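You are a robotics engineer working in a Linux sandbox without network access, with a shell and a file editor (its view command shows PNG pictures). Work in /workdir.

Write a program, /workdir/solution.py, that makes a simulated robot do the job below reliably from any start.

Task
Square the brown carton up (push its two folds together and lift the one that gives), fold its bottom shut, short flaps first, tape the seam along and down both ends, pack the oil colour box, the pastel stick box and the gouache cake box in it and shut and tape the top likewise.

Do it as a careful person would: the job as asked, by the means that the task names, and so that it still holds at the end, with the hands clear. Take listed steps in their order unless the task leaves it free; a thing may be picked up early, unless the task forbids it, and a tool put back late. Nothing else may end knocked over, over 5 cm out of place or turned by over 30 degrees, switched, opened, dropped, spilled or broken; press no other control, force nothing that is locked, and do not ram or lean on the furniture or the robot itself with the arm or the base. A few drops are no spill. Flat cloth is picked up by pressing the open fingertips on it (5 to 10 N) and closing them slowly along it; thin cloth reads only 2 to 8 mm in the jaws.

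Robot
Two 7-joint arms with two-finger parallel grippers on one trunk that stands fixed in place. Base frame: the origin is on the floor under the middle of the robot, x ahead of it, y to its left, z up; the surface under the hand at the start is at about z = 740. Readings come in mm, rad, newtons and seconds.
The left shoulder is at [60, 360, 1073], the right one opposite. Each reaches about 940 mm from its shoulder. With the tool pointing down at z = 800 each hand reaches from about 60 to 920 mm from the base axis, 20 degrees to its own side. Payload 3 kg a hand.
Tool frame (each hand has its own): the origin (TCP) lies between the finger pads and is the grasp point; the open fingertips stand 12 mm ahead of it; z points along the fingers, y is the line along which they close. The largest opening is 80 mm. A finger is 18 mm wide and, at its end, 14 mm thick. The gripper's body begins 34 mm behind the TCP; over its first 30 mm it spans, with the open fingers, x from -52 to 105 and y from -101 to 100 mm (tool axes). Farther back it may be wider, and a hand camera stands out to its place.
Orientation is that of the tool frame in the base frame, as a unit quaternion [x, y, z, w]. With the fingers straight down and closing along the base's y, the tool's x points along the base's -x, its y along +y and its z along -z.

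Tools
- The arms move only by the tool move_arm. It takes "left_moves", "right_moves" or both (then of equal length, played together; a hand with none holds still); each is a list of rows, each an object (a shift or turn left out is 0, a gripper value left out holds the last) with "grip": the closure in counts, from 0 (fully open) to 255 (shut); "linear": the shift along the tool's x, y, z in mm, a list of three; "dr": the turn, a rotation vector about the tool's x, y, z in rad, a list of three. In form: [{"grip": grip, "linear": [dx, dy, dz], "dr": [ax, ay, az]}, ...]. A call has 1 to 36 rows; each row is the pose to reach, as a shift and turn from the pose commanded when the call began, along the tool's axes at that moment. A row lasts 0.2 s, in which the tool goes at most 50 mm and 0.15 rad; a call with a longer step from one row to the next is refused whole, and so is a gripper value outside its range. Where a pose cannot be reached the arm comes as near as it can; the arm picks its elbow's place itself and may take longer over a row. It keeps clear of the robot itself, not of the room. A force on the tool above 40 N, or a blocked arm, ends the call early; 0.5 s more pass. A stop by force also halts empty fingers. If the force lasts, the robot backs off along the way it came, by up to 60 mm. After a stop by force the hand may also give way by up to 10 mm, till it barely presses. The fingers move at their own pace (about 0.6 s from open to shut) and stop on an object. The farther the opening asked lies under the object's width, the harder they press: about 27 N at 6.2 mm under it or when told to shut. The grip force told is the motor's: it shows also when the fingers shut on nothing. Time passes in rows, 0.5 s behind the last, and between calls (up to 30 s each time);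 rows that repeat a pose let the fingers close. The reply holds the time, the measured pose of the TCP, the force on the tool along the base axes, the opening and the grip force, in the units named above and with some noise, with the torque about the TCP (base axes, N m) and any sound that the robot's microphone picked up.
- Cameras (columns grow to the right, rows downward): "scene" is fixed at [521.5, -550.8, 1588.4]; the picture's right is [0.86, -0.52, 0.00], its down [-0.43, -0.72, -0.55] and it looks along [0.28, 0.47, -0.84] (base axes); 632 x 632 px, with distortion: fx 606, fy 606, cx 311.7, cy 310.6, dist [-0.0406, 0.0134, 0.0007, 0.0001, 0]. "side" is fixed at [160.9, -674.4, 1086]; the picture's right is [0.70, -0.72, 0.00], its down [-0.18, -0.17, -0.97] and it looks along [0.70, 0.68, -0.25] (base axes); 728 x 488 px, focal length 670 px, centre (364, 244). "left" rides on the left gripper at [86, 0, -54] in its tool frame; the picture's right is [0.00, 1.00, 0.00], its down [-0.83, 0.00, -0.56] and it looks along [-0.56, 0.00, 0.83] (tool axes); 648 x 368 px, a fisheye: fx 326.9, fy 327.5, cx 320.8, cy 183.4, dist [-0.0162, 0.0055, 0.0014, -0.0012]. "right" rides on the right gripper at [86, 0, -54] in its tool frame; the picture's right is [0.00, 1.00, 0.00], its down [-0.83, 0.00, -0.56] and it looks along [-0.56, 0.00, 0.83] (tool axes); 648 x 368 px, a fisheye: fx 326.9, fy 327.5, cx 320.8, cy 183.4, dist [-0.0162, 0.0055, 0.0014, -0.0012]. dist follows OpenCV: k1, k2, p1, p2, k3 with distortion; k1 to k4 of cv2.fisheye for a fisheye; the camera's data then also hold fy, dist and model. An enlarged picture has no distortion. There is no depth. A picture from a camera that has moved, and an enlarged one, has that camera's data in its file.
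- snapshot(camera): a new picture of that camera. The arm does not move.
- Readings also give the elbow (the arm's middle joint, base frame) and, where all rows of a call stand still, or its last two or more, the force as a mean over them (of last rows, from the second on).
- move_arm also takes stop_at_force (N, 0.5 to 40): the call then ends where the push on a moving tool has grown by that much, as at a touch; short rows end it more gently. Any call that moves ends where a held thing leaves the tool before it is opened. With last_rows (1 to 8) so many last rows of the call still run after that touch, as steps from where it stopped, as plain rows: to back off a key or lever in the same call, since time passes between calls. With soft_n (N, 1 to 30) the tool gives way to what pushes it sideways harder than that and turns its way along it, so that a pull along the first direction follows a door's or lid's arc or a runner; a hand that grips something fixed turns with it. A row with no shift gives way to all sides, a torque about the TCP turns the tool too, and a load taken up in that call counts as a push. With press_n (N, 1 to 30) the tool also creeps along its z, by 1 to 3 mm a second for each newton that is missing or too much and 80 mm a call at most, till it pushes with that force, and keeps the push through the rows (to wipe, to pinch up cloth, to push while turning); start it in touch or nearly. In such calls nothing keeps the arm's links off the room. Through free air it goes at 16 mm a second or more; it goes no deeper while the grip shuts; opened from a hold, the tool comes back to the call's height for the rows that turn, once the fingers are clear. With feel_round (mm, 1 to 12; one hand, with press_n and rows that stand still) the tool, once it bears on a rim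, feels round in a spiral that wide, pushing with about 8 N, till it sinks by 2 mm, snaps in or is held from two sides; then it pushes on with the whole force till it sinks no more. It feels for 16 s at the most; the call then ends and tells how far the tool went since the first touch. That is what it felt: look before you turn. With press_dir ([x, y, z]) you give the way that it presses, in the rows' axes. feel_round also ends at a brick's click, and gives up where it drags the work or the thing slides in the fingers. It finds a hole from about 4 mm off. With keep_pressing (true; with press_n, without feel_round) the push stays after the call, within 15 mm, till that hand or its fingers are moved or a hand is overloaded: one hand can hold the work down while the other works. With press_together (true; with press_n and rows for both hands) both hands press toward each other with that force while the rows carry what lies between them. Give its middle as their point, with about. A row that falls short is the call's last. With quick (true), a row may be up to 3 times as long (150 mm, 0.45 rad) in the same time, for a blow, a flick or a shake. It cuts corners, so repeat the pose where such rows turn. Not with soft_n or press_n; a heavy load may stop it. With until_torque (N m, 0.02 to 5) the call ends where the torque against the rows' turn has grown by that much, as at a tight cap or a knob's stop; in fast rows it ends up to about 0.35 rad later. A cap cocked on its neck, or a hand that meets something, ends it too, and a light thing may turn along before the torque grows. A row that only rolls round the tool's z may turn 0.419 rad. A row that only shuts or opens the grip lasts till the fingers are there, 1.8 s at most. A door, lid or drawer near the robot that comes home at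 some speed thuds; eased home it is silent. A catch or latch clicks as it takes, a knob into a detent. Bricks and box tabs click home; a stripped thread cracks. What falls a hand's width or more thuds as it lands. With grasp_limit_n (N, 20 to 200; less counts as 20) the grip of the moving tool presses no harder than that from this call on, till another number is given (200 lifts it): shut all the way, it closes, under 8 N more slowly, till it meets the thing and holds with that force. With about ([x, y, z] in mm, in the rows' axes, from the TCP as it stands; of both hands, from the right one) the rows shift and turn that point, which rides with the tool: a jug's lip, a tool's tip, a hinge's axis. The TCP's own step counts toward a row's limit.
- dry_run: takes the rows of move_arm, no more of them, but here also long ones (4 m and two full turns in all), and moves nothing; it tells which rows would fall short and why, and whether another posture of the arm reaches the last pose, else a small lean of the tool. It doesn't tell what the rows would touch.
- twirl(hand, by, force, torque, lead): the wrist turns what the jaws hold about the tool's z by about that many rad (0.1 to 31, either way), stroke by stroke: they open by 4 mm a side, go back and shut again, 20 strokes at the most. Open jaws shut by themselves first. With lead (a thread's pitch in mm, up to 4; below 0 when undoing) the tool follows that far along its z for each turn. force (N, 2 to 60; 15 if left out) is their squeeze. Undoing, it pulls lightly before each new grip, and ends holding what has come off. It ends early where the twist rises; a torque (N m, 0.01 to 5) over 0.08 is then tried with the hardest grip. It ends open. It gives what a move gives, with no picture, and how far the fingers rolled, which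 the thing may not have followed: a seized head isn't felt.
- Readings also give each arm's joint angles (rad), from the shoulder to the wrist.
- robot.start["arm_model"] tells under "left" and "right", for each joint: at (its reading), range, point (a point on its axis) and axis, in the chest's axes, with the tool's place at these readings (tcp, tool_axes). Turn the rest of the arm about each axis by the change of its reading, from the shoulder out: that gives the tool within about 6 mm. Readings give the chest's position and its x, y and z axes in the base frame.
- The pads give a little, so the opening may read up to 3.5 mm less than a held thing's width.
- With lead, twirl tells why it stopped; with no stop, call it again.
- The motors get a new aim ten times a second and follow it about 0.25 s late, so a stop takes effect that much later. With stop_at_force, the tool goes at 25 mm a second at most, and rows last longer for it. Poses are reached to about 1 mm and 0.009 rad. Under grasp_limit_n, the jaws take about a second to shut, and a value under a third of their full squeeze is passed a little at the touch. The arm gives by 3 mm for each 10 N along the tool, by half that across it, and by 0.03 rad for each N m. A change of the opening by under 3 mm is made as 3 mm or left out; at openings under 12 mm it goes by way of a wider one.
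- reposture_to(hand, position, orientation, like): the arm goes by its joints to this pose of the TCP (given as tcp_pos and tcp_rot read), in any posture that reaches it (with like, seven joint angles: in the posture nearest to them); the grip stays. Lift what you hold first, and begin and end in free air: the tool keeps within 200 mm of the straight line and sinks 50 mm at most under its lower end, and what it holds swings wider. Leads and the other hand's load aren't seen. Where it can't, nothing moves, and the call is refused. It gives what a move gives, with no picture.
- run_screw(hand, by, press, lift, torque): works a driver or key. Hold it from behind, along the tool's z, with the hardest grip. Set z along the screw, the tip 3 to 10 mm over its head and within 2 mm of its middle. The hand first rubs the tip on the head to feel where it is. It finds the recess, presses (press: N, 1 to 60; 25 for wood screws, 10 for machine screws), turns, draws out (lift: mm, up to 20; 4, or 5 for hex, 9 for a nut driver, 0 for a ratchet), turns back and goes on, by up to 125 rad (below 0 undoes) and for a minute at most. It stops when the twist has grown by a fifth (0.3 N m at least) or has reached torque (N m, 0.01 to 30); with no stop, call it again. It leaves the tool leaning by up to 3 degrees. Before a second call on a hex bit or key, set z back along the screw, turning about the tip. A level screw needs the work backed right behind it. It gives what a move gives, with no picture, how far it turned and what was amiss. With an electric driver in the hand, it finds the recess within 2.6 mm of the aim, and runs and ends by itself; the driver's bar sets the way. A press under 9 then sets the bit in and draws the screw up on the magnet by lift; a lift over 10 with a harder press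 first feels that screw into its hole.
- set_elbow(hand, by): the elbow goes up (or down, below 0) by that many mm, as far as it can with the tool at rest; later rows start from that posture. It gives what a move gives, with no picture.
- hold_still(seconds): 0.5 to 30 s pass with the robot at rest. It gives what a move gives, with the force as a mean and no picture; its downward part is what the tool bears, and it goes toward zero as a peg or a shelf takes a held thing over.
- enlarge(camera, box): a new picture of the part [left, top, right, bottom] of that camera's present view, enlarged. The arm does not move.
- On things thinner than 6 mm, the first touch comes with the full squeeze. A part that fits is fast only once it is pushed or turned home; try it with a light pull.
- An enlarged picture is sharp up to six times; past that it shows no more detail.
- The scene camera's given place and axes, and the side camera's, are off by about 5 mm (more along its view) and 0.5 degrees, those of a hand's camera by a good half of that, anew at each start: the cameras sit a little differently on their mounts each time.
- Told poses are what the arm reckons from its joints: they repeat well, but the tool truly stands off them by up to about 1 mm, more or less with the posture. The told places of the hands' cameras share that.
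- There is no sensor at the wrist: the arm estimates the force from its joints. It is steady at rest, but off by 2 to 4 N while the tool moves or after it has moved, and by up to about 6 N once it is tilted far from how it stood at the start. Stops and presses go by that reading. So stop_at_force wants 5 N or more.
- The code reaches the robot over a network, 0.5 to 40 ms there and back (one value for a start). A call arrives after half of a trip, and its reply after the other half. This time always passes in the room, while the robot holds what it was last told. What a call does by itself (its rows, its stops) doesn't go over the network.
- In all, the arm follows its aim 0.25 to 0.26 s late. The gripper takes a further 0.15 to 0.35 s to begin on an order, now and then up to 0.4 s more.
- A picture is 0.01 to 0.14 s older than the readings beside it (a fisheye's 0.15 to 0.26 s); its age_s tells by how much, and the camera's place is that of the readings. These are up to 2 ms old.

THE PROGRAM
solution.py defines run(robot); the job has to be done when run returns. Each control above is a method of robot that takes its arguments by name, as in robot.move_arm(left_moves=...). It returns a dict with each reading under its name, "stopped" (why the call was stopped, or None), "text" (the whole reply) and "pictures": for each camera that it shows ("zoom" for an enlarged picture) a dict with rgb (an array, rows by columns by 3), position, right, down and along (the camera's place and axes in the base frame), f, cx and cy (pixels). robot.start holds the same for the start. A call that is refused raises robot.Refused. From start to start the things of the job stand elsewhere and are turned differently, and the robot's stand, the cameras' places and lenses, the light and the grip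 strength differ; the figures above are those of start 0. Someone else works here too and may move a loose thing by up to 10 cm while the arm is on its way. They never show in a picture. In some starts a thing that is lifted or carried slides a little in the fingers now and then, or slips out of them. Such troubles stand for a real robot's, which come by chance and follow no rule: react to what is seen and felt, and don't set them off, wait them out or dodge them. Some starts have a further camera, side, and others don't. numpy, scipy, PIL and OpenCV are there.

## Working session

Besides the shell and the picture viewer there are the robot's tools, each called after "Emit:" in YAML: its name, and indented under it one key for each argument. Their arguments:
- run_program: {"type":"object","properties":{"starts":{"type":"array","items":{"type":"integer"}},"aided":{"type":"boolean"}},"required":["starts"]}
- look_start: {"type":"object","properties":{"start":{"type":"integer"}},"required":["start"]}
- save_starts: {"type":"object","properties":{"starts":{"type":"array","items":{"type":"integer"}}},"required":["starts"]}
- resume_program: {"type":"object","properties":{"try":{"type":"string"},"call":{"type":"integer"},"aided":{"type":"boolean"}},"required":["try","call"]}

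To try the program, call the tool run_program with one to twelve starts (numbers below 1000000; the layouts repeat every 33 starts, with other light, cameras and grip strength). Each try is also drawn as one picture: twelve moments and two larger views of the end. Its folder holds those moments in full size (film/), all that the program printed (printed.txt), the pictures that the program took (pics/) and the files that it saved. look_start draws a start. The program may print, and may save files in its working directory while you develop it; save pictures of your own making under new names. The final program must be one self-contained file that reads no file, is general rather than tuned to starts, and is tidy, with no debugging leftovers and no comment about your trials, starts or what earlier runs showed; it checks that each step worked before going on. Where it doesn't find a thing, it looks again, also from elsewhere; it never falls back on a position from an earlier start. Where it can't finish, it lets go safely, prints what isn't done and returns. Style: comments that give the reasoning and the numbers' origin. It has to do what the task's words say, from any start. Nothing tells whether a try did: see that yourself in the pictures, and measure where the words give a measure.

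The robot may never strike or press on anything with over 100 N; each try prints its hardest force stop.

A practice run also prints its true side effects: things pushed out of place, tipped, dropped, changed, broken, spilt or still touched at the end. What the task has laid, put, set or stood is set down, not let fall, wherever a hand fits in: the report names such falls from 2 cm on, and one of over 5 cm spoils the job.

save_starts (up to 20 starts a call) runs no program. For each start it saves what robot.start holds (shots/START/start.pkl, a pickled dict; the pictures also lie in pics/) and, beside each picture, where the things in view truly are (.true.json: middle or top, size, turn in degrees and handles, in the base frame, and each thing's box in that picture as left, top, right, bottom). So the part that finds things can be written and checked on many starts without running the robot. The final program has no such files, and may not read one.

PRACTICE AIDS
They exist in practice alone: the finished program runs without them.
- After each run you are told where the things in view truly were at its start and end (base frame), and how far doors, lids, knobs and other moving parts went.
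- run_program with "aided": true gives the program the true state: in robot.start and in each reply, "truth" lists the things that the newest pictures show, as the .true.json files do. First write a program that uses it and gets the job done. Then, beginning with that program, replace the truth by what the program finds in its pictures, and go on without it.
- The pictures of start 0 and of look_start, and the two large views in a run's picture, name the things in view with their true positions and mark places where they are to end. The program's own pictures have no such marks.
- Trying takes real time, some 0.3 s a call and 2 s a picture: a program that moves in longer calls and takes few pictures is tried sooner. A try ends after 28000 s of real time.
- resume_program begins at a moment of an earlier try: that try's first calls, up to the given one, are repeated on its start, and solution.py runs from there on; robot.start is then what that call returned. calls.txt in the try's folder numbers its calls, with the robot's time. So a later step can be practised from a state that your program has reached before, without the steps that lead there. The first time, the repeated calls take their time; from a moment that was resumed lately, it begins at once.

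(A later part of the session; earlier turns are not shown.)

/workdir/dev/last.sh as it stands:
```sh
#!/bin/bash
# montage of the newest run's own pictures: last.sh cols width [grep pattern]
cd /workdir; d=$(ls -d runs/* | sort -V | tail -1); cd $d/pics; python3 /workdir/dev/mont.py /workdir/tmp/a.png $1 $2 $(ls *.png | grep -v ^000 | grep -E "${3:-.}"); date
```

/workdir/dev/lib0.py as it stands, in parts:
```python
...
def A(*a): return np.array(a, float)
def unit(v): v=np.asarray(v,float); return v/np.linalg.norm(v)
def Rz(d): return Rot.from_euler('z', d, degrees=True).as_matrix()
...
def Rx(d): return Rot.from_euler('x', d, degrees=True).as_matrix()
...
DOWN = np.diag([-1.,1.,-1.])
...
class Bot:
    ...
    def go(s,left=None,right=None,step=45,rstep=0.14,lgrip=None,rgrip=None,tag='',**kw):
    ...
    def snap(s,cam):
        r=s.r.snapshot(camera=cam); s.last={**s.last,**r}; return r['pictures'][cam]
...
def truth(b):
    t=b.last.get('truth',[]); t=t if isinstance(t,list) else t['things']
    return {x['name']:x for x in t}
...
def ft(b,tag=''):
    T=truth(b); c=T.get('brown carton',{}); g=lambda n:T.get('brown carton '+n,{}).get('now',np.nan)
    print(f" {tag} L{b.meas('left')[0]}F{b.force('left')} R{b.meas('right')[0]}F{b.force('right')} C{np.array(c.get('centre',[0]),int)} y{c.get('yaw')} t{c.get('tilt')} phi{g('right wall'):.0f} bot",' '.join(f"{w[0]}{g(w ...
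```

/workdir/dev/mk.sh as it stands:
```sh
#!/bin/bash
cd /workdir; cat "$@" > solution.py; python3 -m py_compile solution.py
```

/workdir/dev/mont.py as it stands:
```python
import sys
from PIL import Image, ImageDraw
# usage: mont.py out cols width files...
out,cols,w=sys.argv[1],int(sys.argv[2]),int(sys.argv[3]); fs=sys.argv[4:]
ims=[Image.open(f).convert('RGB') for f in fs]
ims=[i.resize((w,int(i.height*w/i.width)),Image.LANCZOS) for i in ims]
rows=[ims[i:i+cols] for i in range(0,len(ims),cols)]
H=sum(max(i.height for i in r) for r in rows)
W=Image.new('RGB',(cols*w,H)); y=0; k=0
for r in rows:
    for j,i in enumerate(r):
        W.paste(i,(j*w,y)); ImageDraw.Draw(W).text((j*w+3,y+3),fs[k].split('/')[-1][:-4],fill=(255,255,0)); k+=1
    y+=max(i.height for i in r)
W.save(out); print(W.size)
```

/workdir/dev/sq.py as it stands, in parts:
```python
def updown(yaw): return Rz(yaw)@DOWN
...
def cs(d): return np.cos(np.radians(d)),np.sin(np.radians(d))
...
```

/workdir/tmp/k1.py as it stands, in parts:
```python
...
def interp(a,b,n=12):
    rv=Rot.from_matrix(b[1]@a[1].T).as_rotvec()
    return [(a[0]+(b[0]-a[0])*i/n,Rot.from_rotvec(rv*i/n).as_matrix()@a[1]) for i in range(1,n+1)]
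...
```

Emit:
resume_program:
  try: "023_start23"
  call: 66
  aided: true

```text
start 23: the program ran to its end; ended at 118 s after 25 calls; force stops 1, the hardest at 46 N; side effects: none; picture: runs/025_start23/film.png
truly, at the start (base frame, mm): brown carton middle [675.0, -85.0, 742.0], turned -90.0 degrees; oil colour box middle [626.0, 223.0, 755.0], turned 42.0 degrees; brown carton inside top [633.0, -85.0, 818.0], turned -90.0 degrees; pastel stick box middle [867.0, 157.0, 753.0], turned 64.0 degrees; gouache cake box middle [730.0, 188.0, 751.0], turned -84.0 degrees; brown carton back bottom flap middle [589.0, -235.0, 751.0], turned to 0.0 degrees (shut 90.0, open 0.0); brown carton front bottom flap middle [589.0, -85.0, 742.0], turned to 0.0 degrees (shut 90.0, open 0.0); brown carton back wall middle [675.0, -235.0, 751.0], turned to 178.0 degrees (shut 90.0, open 0.0); brown carton right bottom flap middle [593.0, -270.0, 744.0], turned to -0.0 degrees (shut 90.0, open 0.0); brown carton left bottom flap middle [593.0, -50.0, 748.0], turned to 0.0 degrees (shut 90.0, open 0.0); brown carton right wall middle [675.0, -270.0, 744.0], turned to 2.0 degrees (shut 90.0, open 0.0); brown carton left wall middle [675.0, -50.0, 748.0], turned to 2.0 degrees (shut 90.0, open 0.0); brown carton back top flap middle [761.0, -235.0, 751.0], turned to 0.0 degrees (shut 90.0, open 0.0); brown carton front top flap middle [761.0, -85.0, 742.0], turned to 0.0 degrees (shut 90.0, open 0.0); brown carton right top flap middle [757.0, -270.0, 744.0], turned to -0.0 degrees (shut 90.0, open 0.0); brown carton left top flap middle [757.0, -50.0, 748.0], turned to 0.0 degrees (shut 90.0, open 0.0)
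truly, at the end (base frame, mm): brown carton middle [655.0, -24.0, 864.0], turned 172.0 degrees; oil colour box middle [800.0, 385.0, 755.0], turned 0.0 degrees; brown carton inside top [644.0, -100.0, 906.0], turned 172.0 degrees; pastel stick box middle [867.0, 157.0, 753.0], turned 64.0 degrees; gouache cake box middle [817.0, 289.0, 751.0], turned 0.0 degrees; brown carton left bottom flap middle [736.0, -112.0, 943.0], turned to 23.1 degrees (shut 90.0, open 0.0); brown carton front bottom flap middle [655.0, -24.0, 950.0], turned to -0.7 degrees (shut 90.0, open 0.0); brown carton back bottom flap middle [624.0, -176.0, 950.0], turned to -1.4 degrees (shut 90.0, open 0.0); brown carton right bottom flap middle [560.0, -91.0, 929.0], turned to 57.4 degrees (shut 90.0, open 0.0); brown carton left wall middle [750.0, -115.0, 864.0], turned to 86.2 degrees (shut 90.0, open 0.0); brown carton back wall middle [624.0, -175.0, 864.0], turned to 93.8 degrees (shut 90.0, open 0.0); brown carton right wall middle [529.0, -84.0, 864.0], turned to 86.2 degrees (shut 90.0, open 0.0); brown carton left top flap middle [750.0, -115.0, 782.0], turned to 0.1 degrees (shut 90.0, open 0.0); brown carton front top flap middle [655.0, -25.0, 778.0], turned to 0.8 degrees (shut 90.0, open 0.0); brown carton back top flap middle [624.0, -174.0, 778.0], turned to 0.9 degrees (shut 90.0, open 0.0); brown carton right top flap middle [529.0, -84.0, 782.0], turned to 0.1 degrees (shut 90.0, open 0.0)
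truly, parts that move: brown carton back bottom flap turns from 90 (shut) to 0 (open) degrees: 0 at the start, -4.4 to 0 on the way, -1.4 at the end; brown carton front bottom flap turns from 90 (shut) to 0 (open) degrees: 0 at the start, -0.9 to 1.3 on the way, -0.7 at the end; brown carton back wall turns from 90 (shut) to 0 (open) degrees: 178 at the start, 92.6 to 178 on the way, 93.8 at the end; brown carton right bottom flap turns from 90 (shut) to 0 (open) degrees: -0 at the start, -0 to 112.8 on the way, 57.4 at the end; brown carton left bottom flap turns from 90 (shut) to 0 (open) degrees: 0 at the start, 0 to 48.6 on the way, 23.1 at the end; brown carton right wall turns from 90 (shut) to 0 (open) degrees: 2 at the start, 2 to 87.4 on the way, 86.2 at the end; brown carton left wall turns from 90 (shut) to 0 (open) degrees: 2 at the start, 2 to 87.4 on the way, 86.2 at the end; brown carton back top flap turns from 90 (shut) to 0 (open) degrees: 0 at the start, 0 to 1.9 on the way, 0.9 at the end
L[525.5 -34.1 996.8]F[ 0.5 -1.4  2.5] R[ 560.6 -350.  1049.7]F[0.5 2.2 1.7] C[653   7 864] y180.0 t90 phi77 bot r0 l0 b-1 f0 top 0 0 0 0 
 15 L[543.3 -39.2 994.8]F[-1.7  0.   3.9] R[ 560.6 -350.  1049.8]F[0.4 2.1 1.7] C[659   5 864] y180.0 t90 phi75 bot r11 l0 b-1 f0 top 0 0 0 0 
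 30 L[561.5 -42.8 990.8]F[-1.6 -0.2  6.9] R[ 560.5 -350.  1049.8]F[0.4 2.1 1.7] C[666   3 864] y180.0 t90 phi72 bot r21 l0 b-4 f0 top 0 0 0 0 
 60 L[589.6 -48.6 964.9]F[ 2.6 -1.7  5.7] R[ 560.5 -350.  1049.8]F[0.2 1.6 1.5] C[658 -15 865] y170.0 t90 phi86 bot r56 l0 b-2 f0 top 0 0 1 0 
 90 L[599.4 -50.9 925.7]F[0.8 0.3 4.6] R[ 560.6 -350.  1049.8]F[0.1 1.5 1.6] C[653 -16 864] y169.0 t90 phi87 bot r88 l0 b-2 f0 top 0 0 1 -0 
 120 L[594.3 -50.3 901.8]F[ 6.  -1.7 26.1] R[ 560.3 -350.  1049.9]F[0.3 1.4 1.7] C[651 -16 865] y169.0 t90 phi87 bot r113 l0 b-2 f1 top 0 0 1 0 
 up L[ 576.6  -45.5 1048.3]F[0.3 0.6 1.2] R[ 560.6 -350.  1049.8]F[-0.9  0.9  1.7] C[652 -16 864] y169.0 t90 phi87 bot r57 l0 b-2 f1 top 0 0 1 0 
[751.9 -80.  908. ] [-1.   0.2 -0. ]
 pre L[ 717.6  -72.6 1034.7]F[0.1 0.9 1.5] R[ 560.7 -350.  1049.8]F[-1.6  1.   1.9] C[652 -16 864] y169.0 t90 phi87 bot r57 l0 b-2 f1 top 0 0 1 0  left hand out of reach, approached as far as the arm can: row 3 (row 3: joint 3 at its end (1 is at the shoulder); short by 4.0 mm and 0.0 rad)
 15 L[ 720.1  -72.1 1028.3]F[-0.6  1.8  0.1] R[ 560.7 -350.  1049.8]F[-1.8  1.   1.9] C[652 -16 864] y169.0 t90 phi87 bot r57 l0 b-2 f1 top 0 0 1 0  left hand out of reach, approached as far as the arm can: row 2 (row 2: joint 3 at its end (1 is at the shoulder); short by 8.0 mm and 0.0 rad)
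 30 L[721.1 -72.9 984.6]F[0.4 0.1 0.6] R[ 560.9 -350.1 1049.7]F[-1.9  1.3  1.1] C[652 -16 864] y169.0 t90 phi87 bot r57 l0 b-2 f1 top 0 0 1 0 
 60 L[693.2 -66.9 960. ]F[ 0.5 -0.2  0.6] R[ 560.7 -350.  1049.8]F[-2.   1.6  0.9] C[652 -16 864] y169.0 t90 phi87 bot r57 l0 b-2 f1 top 0 0 1 0 
 90 L[683.9 -65.1 929.5]F[0.7 1.5 9.6] R[ 560.6 -350.1 1049.8]F[-1.6  2.3  0.4] C[681 -25 885] y169.0 t91 phi87 bot r72 l49 b-2 f-1 top 0 0 2 -1 
 120 L[689.9 -67.9 931.3]F[-0.2 -0.3  8.4] R[ 560.7 -350.1 1049.7]F[-1.3  2.6  0.5] C[680 -28 884] y171.0 t91 phi87 bot r71 l43 b-2 f-0 top 0 0 2 -1 stopped in row 5 (left hand): the force on the tool passed its limit a stops so far: 1, the hardest at 46 N
 up L[ 705.3  -68.7 1040.6]F[ 0.6 -0.8  0.7] R[ 560.4 -350.2 1049.8]F[-2.   1.7  1. ] C[655 -24 864] y172.0 t90 phi86 bot r57 l23 b-1 f-1 top 0 0 1 1  stops so far: 1, the hardest at 46 N
```

```bash
cd /workdir && dev/last.sh 3 500 "side|left"
```

```text
(1500, 1005)
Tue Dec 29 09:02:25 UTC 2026
```

View /workdir/tmp/a.png

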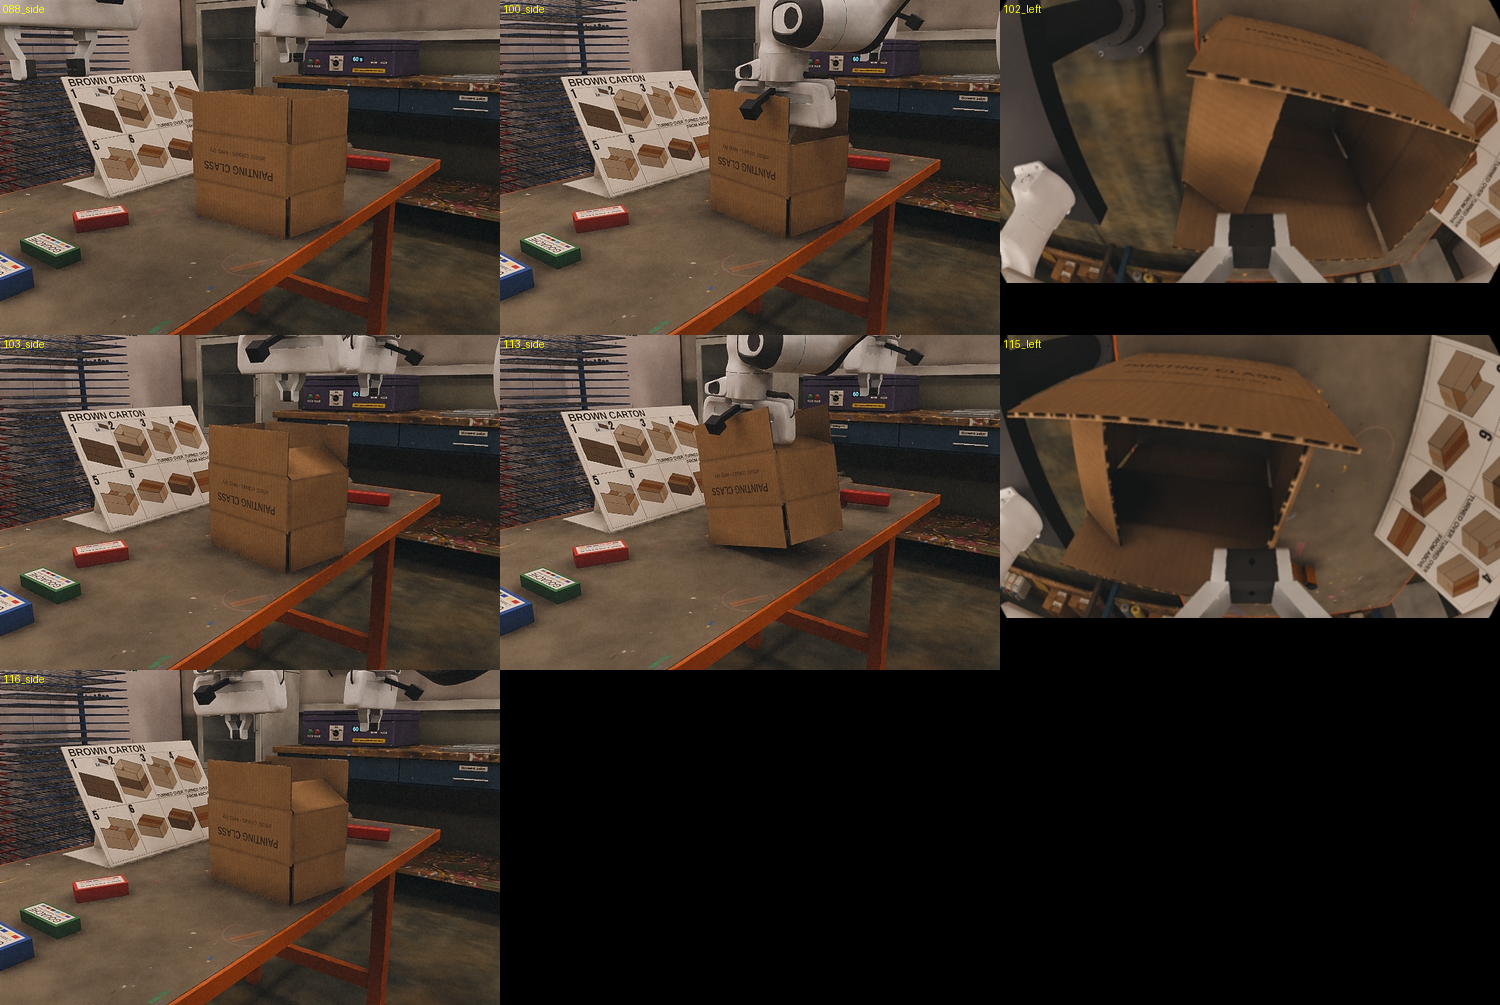

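```bash
cd /workdir
cat > dev/cl.py <<'E'
def cpose(b):
    T=truth(b); f=A(*T['brown carton']['centre']); k=A(*T['brown carton back wall']['centre'])
    r=A(*T['brown carton right wall']['centre']); l=A(*T['brown carton left wall']['centre'])
    c=(f+k)/2; ex=unit((l-r)*A(1,1,0)); ex*=np.sign(ex[0]); es=unit((f-k)*A(1,1,0)); es*=np.sign(es[1])
    return c,ex,es
def peek(b):
    b.snap('side'); b.snap('scene'); b.snap('side')
def short(b,h,zh):
    sg=1 if h=='left' else -1
    def geo():
        c,ex,es=cpose(b); hp=c-sg*ex*112+es*sg*33; hp[2]=zh
        return hp,sg*np.cross(es,(0,0,1)),updown(-90*sg+np.degrees(np.arctan2(ex[1],ex[0]))),ex
    hp,n,R,ex=geo()
    def P(th,i=None,r=75,back=4):
        c,s=cs(th); i=np.interp(th,[20,45],[3,0]) if i is None else i
        return hp+n*(r*s-1.8*c-back)+A(0,0,r*c+1.8*s+12.5-i),R
    g={h[0]+'grip':255}
    b.go(**{h:[P(0,-40),P(0,-5)]},**g,tag=None)
    b.go(**{h:[P(0)]+[P(t) for t in (7,14,22,30,45,60,75,90)]},step=8,tag=None); ft(b,'90')
    b.go(**{h:[P(t,-3) for t in (75,60,45)]+[P(45,-20)]},step=20,tag=None); ft(b,'up')
    hp,n,R,ex=geo(); q=hp+sg*ex*(21+14)
    b.go(**{h:[(q+A(0,0,85),R),(q+A(0,0,50),R)]},tag=None)
    b.go(**{h:[(q+A(0,0,-3),R)]},step=10,tag=None); ft(b,'deep')
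    b.go(**{h:[(q+A(0,0,130),R)]},tag=None); ft(b,'up')
def close(b,zl):
    b.go(right=[(A(700,-150,zl+130),updown(90))],left=[(A(560,200,zl+150),updown(-90))],tag=None)
    short(b,'right',zl-4)
    b.go(right=[(A(680,-300,zl+130),updown(90))],tag=None); b.snap('side')
    short(b,'left',zl-4); b.snap('side')
    c,ex,ey=cpose(b); c[2]=zl; yaw=np.degrees(np.arctan2(ex[1],ex[0])); Y=Rz(yaw)
    def W(x,y,z): return c+Y@A(x,y,z)
    RL=Y@updown(-90)
    b.go(left=[(W(0,33,120),RL),(W(0,33,65),RL)],lgrip=0,tag=None)
    b.go(left=[(W(0,33,9),RL)],step=12,tag=None); ft(b,'hold')
    c,ex,ey=cpose(b); c[2]=zl; yaw=np.degrees(np.arctan2(ex[1],ex[0])); Y=Rz(yaw)
    RR=Y@Rx(45)@updown(90)
    def B(th,gap=0,r=55):
        co,s=cs(th); n=A(0,-co,s); u=A(0,s,co); e=np.interp(th,[35,55],[9,-9])
        return W(*(A(45,-77,0)+u*r+n*(1.8+gap)))-RR[:,2]*12+RR[:,0]*e,RR
    b.go(right=[B(0,70),B(0,12)],tag=None); ft(b,'pre')
    b.go(right=[B(t) for t in (0,15,30,45)],step=10,tag=None); ft(b,'45')
    b.go(right=[B(t) for t in (60,75,85)]+[B(90,-2)],step=10,tag=None); ft(b,'90'); b.snap('side')
    RL=Y@DOWN
    def L(th,gap=0,r=55):
        co,s=cs(th); n=A(0,co,s); u=A(0,-s,co)
        return W(*(A(-80,77,0)+u*r+n*(1.8+gap)+A(0,-20,12.5))),RL
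    b.go(left=[(W(0,33,110),None),(W(-80,75,125),RL)],lgrip=127,tag=None); ft(b,'left up')
    b.go(left=[L(0,15)],tag=None)
    b.go(left=[L(t) for t in (0,15,30,45)],step=10,tag=None); ft(b,'45')
    b.go(left=[L(t) for t in (60,75,85)]+[L(90,-3)],step=10,tag=None); ft(b,'90'); b.snap('side')
    p,R=b.cmd['right']
    b.go(right=[(p-R[:,2]*120,R)],tag=None); ft(b,'right off'); b.snap('side')
E
cat > dev/e1.py <<'E'
def run(robot):
    b=Bot(robot); b.snap('side'); b.snap('right')
    close(b,912)
E
dev/mk.sh dev/lib0.py dev/kin.py dev/cam.py dev/sq.py dev/cl.py dev/e1.py
```

```text
(no output)
```

Emit:
resume_program:
  try: "023_start23"
  call: 66
  aided: true

```text
start 23: the program ran to its end; ended at 135 s after 31 calls; force stops 1, the hardest at 49 N; side effects: cp carton right bottom is still touched; cp carton back bottom is still touched; picture: runs/026_start23/film.png
truly, at the start (base frame, mm): brown carton middle [675.0, -85.0, 742.0], turned -90.0 degrees; oil colour box middle [626.0, 223.0, 755.0], turned 42.0 degrees; brown carton inside top [633.0, -85.0, 818.0], turned -90.0 degrees; pastel stick box middle [867.0, 157.0, 753.0], turned 64.0 degrees; gouache cake box middle [730.0, 188.0, 751.0], turned -84.0 degrees; brown carton back bottom flap middle [589.0, -235.0, 751.0], turned to 0.0 degrees (shut 90.0, open 0.0); brown carton front bottom flap middle [589.0, -85.0, 742.0], turned to 0.0 degrees (shut 90.0, open 0.0); brown carton back wall middle [675.0, -235.0, 751.0], turned to 178.0 degrees (shut 90.0, open 0.0); brown carton right bottom flap middle [593.0, -270.0, 744.0], turned to -0.0 degrees (shut 90.0, open 0.0); brown carton left bottom flap middle [593.0, -50.0, 748.0], turned to 0.0 degrees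 (shut 90.0, open 0.0); brown carton right wall middle [675.0, -270.0, 744.0], turned to 2.0 degrees (shut 90.0, open 0.0); brown carton left wall middle [675.0, -50.0, 748.0], turned to 2.0 degrees (shut 90.0, open 0.0); brown carton back top flap middle [761.0, -235.0, 751.0], turned to 0.0 degrees (shut 90.0, open 0.0); brown carton front top flap middle [761.0, -85.0, 742.0], turned to 0.0 degrees (shut 90.0, open 0.0); brown carton right top flap middle [757.0, -270.0, 744.0], turned to -0.0 degrees (shut 90.0, open 0.0); brown carton left top flap middle [757.0, -50.0, 748.0], turned to 0.0 degrees (shut 90.0, open 0.0)
truly, at the end (base frame, mm): brown carton middle [617.0, 85.0, 864.0], turned -171.0 degrees; oil colour box middle [800.0, 385.0, 755.0], turned 0.0 degrees; brown carton inside top [629.0, 9.0, 906.0], turned -171.0 degrees; pastel stick box middle [867.0, 157.0, 753.0], turned 64.0 degrees; gouache cake box middle [817.0, 289.0, 751.0], turned 0.0 degrees; brown carton right bottom flap middle [551.0, -4.0, 926.0], turned to 62.2 degrees (shut 90.0, open 0.0); brown carton back bottom flap middle [638.0, -68.0, 950.0], turned to -1.3 degrees (shut 90.0, open 0.0); brown carton right wall middle [517.0, -9.0, 864.0], turned to 88.6 degrees (shut 90.0, open 0.0); brown carton back wall middle [638.0, -67.0, 864.0], turned to 91.4 degrees (shut 90.0, open 0.0); brown carton front bottom flap middle [618.0, 82.0, 950.0], turned to 4.4 degrees (shut 90.0, open 0.0); brown carton left bottom flap middle [702.0, 22.0, 920.0], turned to 71.5 degrees (shut 90.0, open 0.0); brown carton right top flap middle [517.0, -8.0, 782.0], turned to 0.1 degrees (shut 90.0, open 0.0); brown carton back top flap middle [638.0, -67.0, 778.0], turned to 0.3 degrees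 (shut 90.0, open 0.0); brown carton front top flap middle [617.0, 84.0, 778.0], turned to 1.3 degrees (shut 90.0, open 0.0); brown carton left top flap middle [738.0, 27.0, 782.0], turned to 0.1 degrees (shut 90.0, open 0.0); red tape gun middle [704.0, -466.0, 769.0], turned 10.0 degrees
truly, parts that move: brown carton back bottom flap turns from 90 (shut) to 0 (open) degrees: 0 at the start, -1.4 to 10.7 on the way, -1.3 at the end; brown carton front bottom flap turns from 90 (shut) to 0 (open) degrees: 0 at the start, -1.5 to 18.7 on the way, 4.4 at the end; brown carton back wall turns from 90 (shut) to 0 (open) degrees: 178 at the start, 91.4 to 178 on the way, 91.4 at the end; brown carton right bottom flap turns from 90 (shut) to 0 (open) degrees: -0 at the start, -0 to 115.5 on the way, 62.2 at the end; brown carton left bottom flap turns from 90 (shut) to 0 (open) degrees: 0 at the start, 0 to 119.7 on the way, 71.5 at the end; brown carton right wall turns from 90 (shut) to 0 (open) degrees: 2 at the start, 2 to 88.6 on the way, 88.6 at the end; brown carton left wall turns from 90 (shut) to 0 (open) degrees: 2 at the start, 2 to 88.6 on the way, 88.6 at the end; brown carton back top flap turns from 90 (shut) to 0 (open) degrees: 0 at the start, -2.9 to 1 on the way, 0.3 at the end
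99.8 1063.7]F[-0.1 -1.1  1.3] R[672.1 -86.2 922.9]F[1.6 1.2 4. ] C[653  25 864] y171.0 t90 phi88 bot r0 l89 b-1 f-2 top 0 0 0 1 
 up L[ 559.   199.8 1063.7]F[-0.2 -0.7  1.3] R[695.3 -90.9 994.3]F[0.3 0.6 1.8] C[653  25 864] y171.0 t90 phi87 bot r0 l44 b-1 f-2 top 0 0 0 1 
 deep L[ 558.7  199.8 1063.8]F[-0.2 -0.8  1.3] R[707.6 -94.3 908.5]F[ 1.5 -0.3 10.5] C[656  26 864] y170.0 t90 phi87 bot r0 l120 b-1 f-2 top 0 0 0 1 
 up L[ 559.2  199.7 1063.6]F[ 0.5 -0.9  0.5] R[ 707.7  -94.9 1037. ]F[-0.8  2.1  0.4] C[656  26 864] y170.0 t90 phi87 bot r0 l60 b-1 f-2 top 0 0 0 1 
 90 L[604.2 -14.2 925.3]F[ 0.4 -1.1  2. ] R[ 680.  -300.3 1041.6]F[-0.6  0.9  2.8] C[655  25 864] y170.0 t90 phi88 bot r88 l60 b-1 f-2 top 0 0 1 1 
 up L[581.5  -8.7 997. ]F[ 1.3 -0.3 -0.3] R[ 680.1 -300.2 1041.5]F[-1.1  0.9  2.3] C[656  25 864] y170.0 t90 phi87 bot r43 l60 b-1 f-2 top 0 0 1 1 
 deep L[568.8  -5.5 911. ]F[-2.9  0.1 11.5] R[ 679.9 -300.2 1041.8]F[-1.2  1.6  1.9] C[652  25 864] y170.0 t90 phi87 bot r116 l60 b-1 f-2 top 0 0 1 1 
 up L[ 569.1   -4.7 1040.6]F[ 1.5  1.  -0.4] R[ 680.2 -300.3 1041.5]F[-1.7  1.3  2.5] C[651  26 864] y170.0 t90 phi87 bot r58 l60 b-1 f-1 top 0 0 1 1 
 hold L[638.3 -16.9 924. ]F[ 0.1 -0.4  4.1] R[ 680.  -300.2 1041.7]F[-1.6  1.7  2.5] C[647  27 864] y170.0 t90 phi87 bot r89 l89 b-1 f-1 top 0 0 1 1 
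 pre L[638.4 -17.1 924.2]F[ 0.3 -1.   3.9] R[ 657.9 -160.   968.3]F[ 1.5 -0.9  2.6] C[647  27 864] y170.0 t90 phi87 bot r89 l89 b-1 f-1 top 0 0 1 1 
 45 L[638.4 -16.5 924.2]F[0.6 2.7 4.4] R[ 668.4 -105.1  961.6]F[ 1.7 -4.4  5.2] C[644  58 864] y177.0 t90 phi87 bot r89 l89 b11 f2 top 0 0 -2 6 
 90 L[639.5 -14.1 925.1]F[1.7 7.9 5.5] R[672.8 -85.2 926.5]F[  0.4 -10.4   3.9] C[641  85 864] y-179.0 t90 phi87 bot r88 l88 b-0 f19 top 0 0 -3 2 
 left up L[ 564.1   39.5 1039.5]F[ 1.1 -0.6  1. ] R[671.5 -79.8 925.3]F[1.5 0.  2.4] C[631  92 864] y-176.0 t90 phi88 bot r58 l87 b-1 f5 top 0 0 -2 2 
 45 L[553.5 -16.  967.5]F[ 0.1 -0.2  1.7] R[671.4 -79.8 925.5]F[ 1.3 -0.9  1.7] C[631  92 864] y-176.0 t90 phi88 bot r58 l87 b-1 f5 top 0 0 -2 2 
 90 L[554.2 -36.  951.3]F[-0.1 -0.1  3.2] R[672.7 -82.6 925.1]F[ 1.8 -0.5  2.9] C[617  85 864] y-171.0 t90 phi89 bot r63 l72 b-1 f4 top 0 0 0 1 stopped in row 6 (left hand): the force on the tool passed its limit a stops so far: 1, the hardest at 49 N
 right off L[554.3 -35.  951.6]F[ 0.9 -0.1  3.1] R[ 658.  -165.6 1009.4]F[0.  0.4 2.6] C[617  85 864] y-171.0 t90 phi89 bot r62 l72 b-1 f4 top 0 0 0 1  stops so far: 1, the hardest at 49 N
```

```bash
cd /workdir && dev/last.sh 3 500 "side"
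```

```text
(1500, 670)
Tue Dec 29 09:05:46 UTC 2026
```

View /workdir/tmp/a.png

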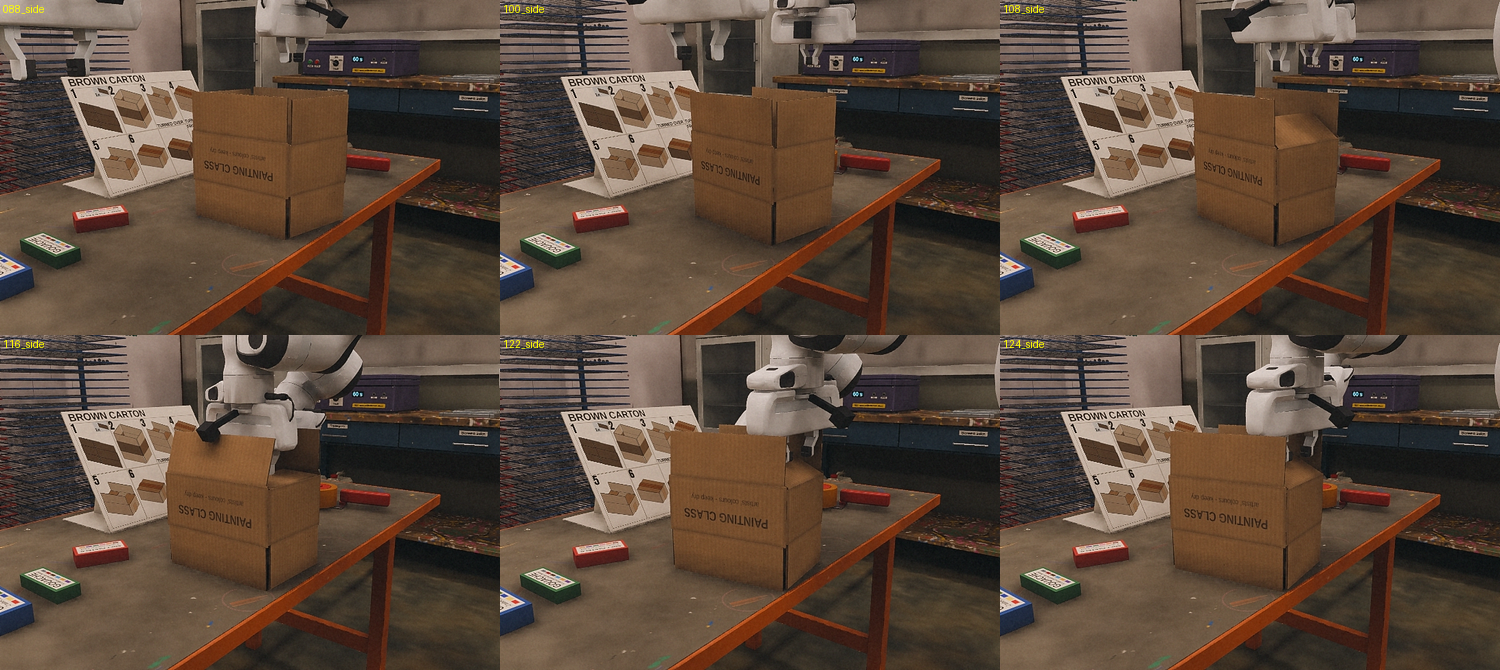

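```bash
cd /workdir; ls; ls dev; wc -l dev/*.py
```

```text
__pycache__
dev
pics
runs
shots
solution.py
start0
tmp
cam.py
cl.py
e1.py
env.py
kin.py
last.sh
lib0.py
mk.sh
mont.py
sq.py
summ.py
   36 dev/cam.py
   52 dev/cl.py
    3 dev/e1.py
    3 dev/env.py
   33 dev/kin.py
  114 dev/lib0.py
   14 dev/mont.py
   24 dev/sq.py
   11 dev/summ.py
  290 total
```

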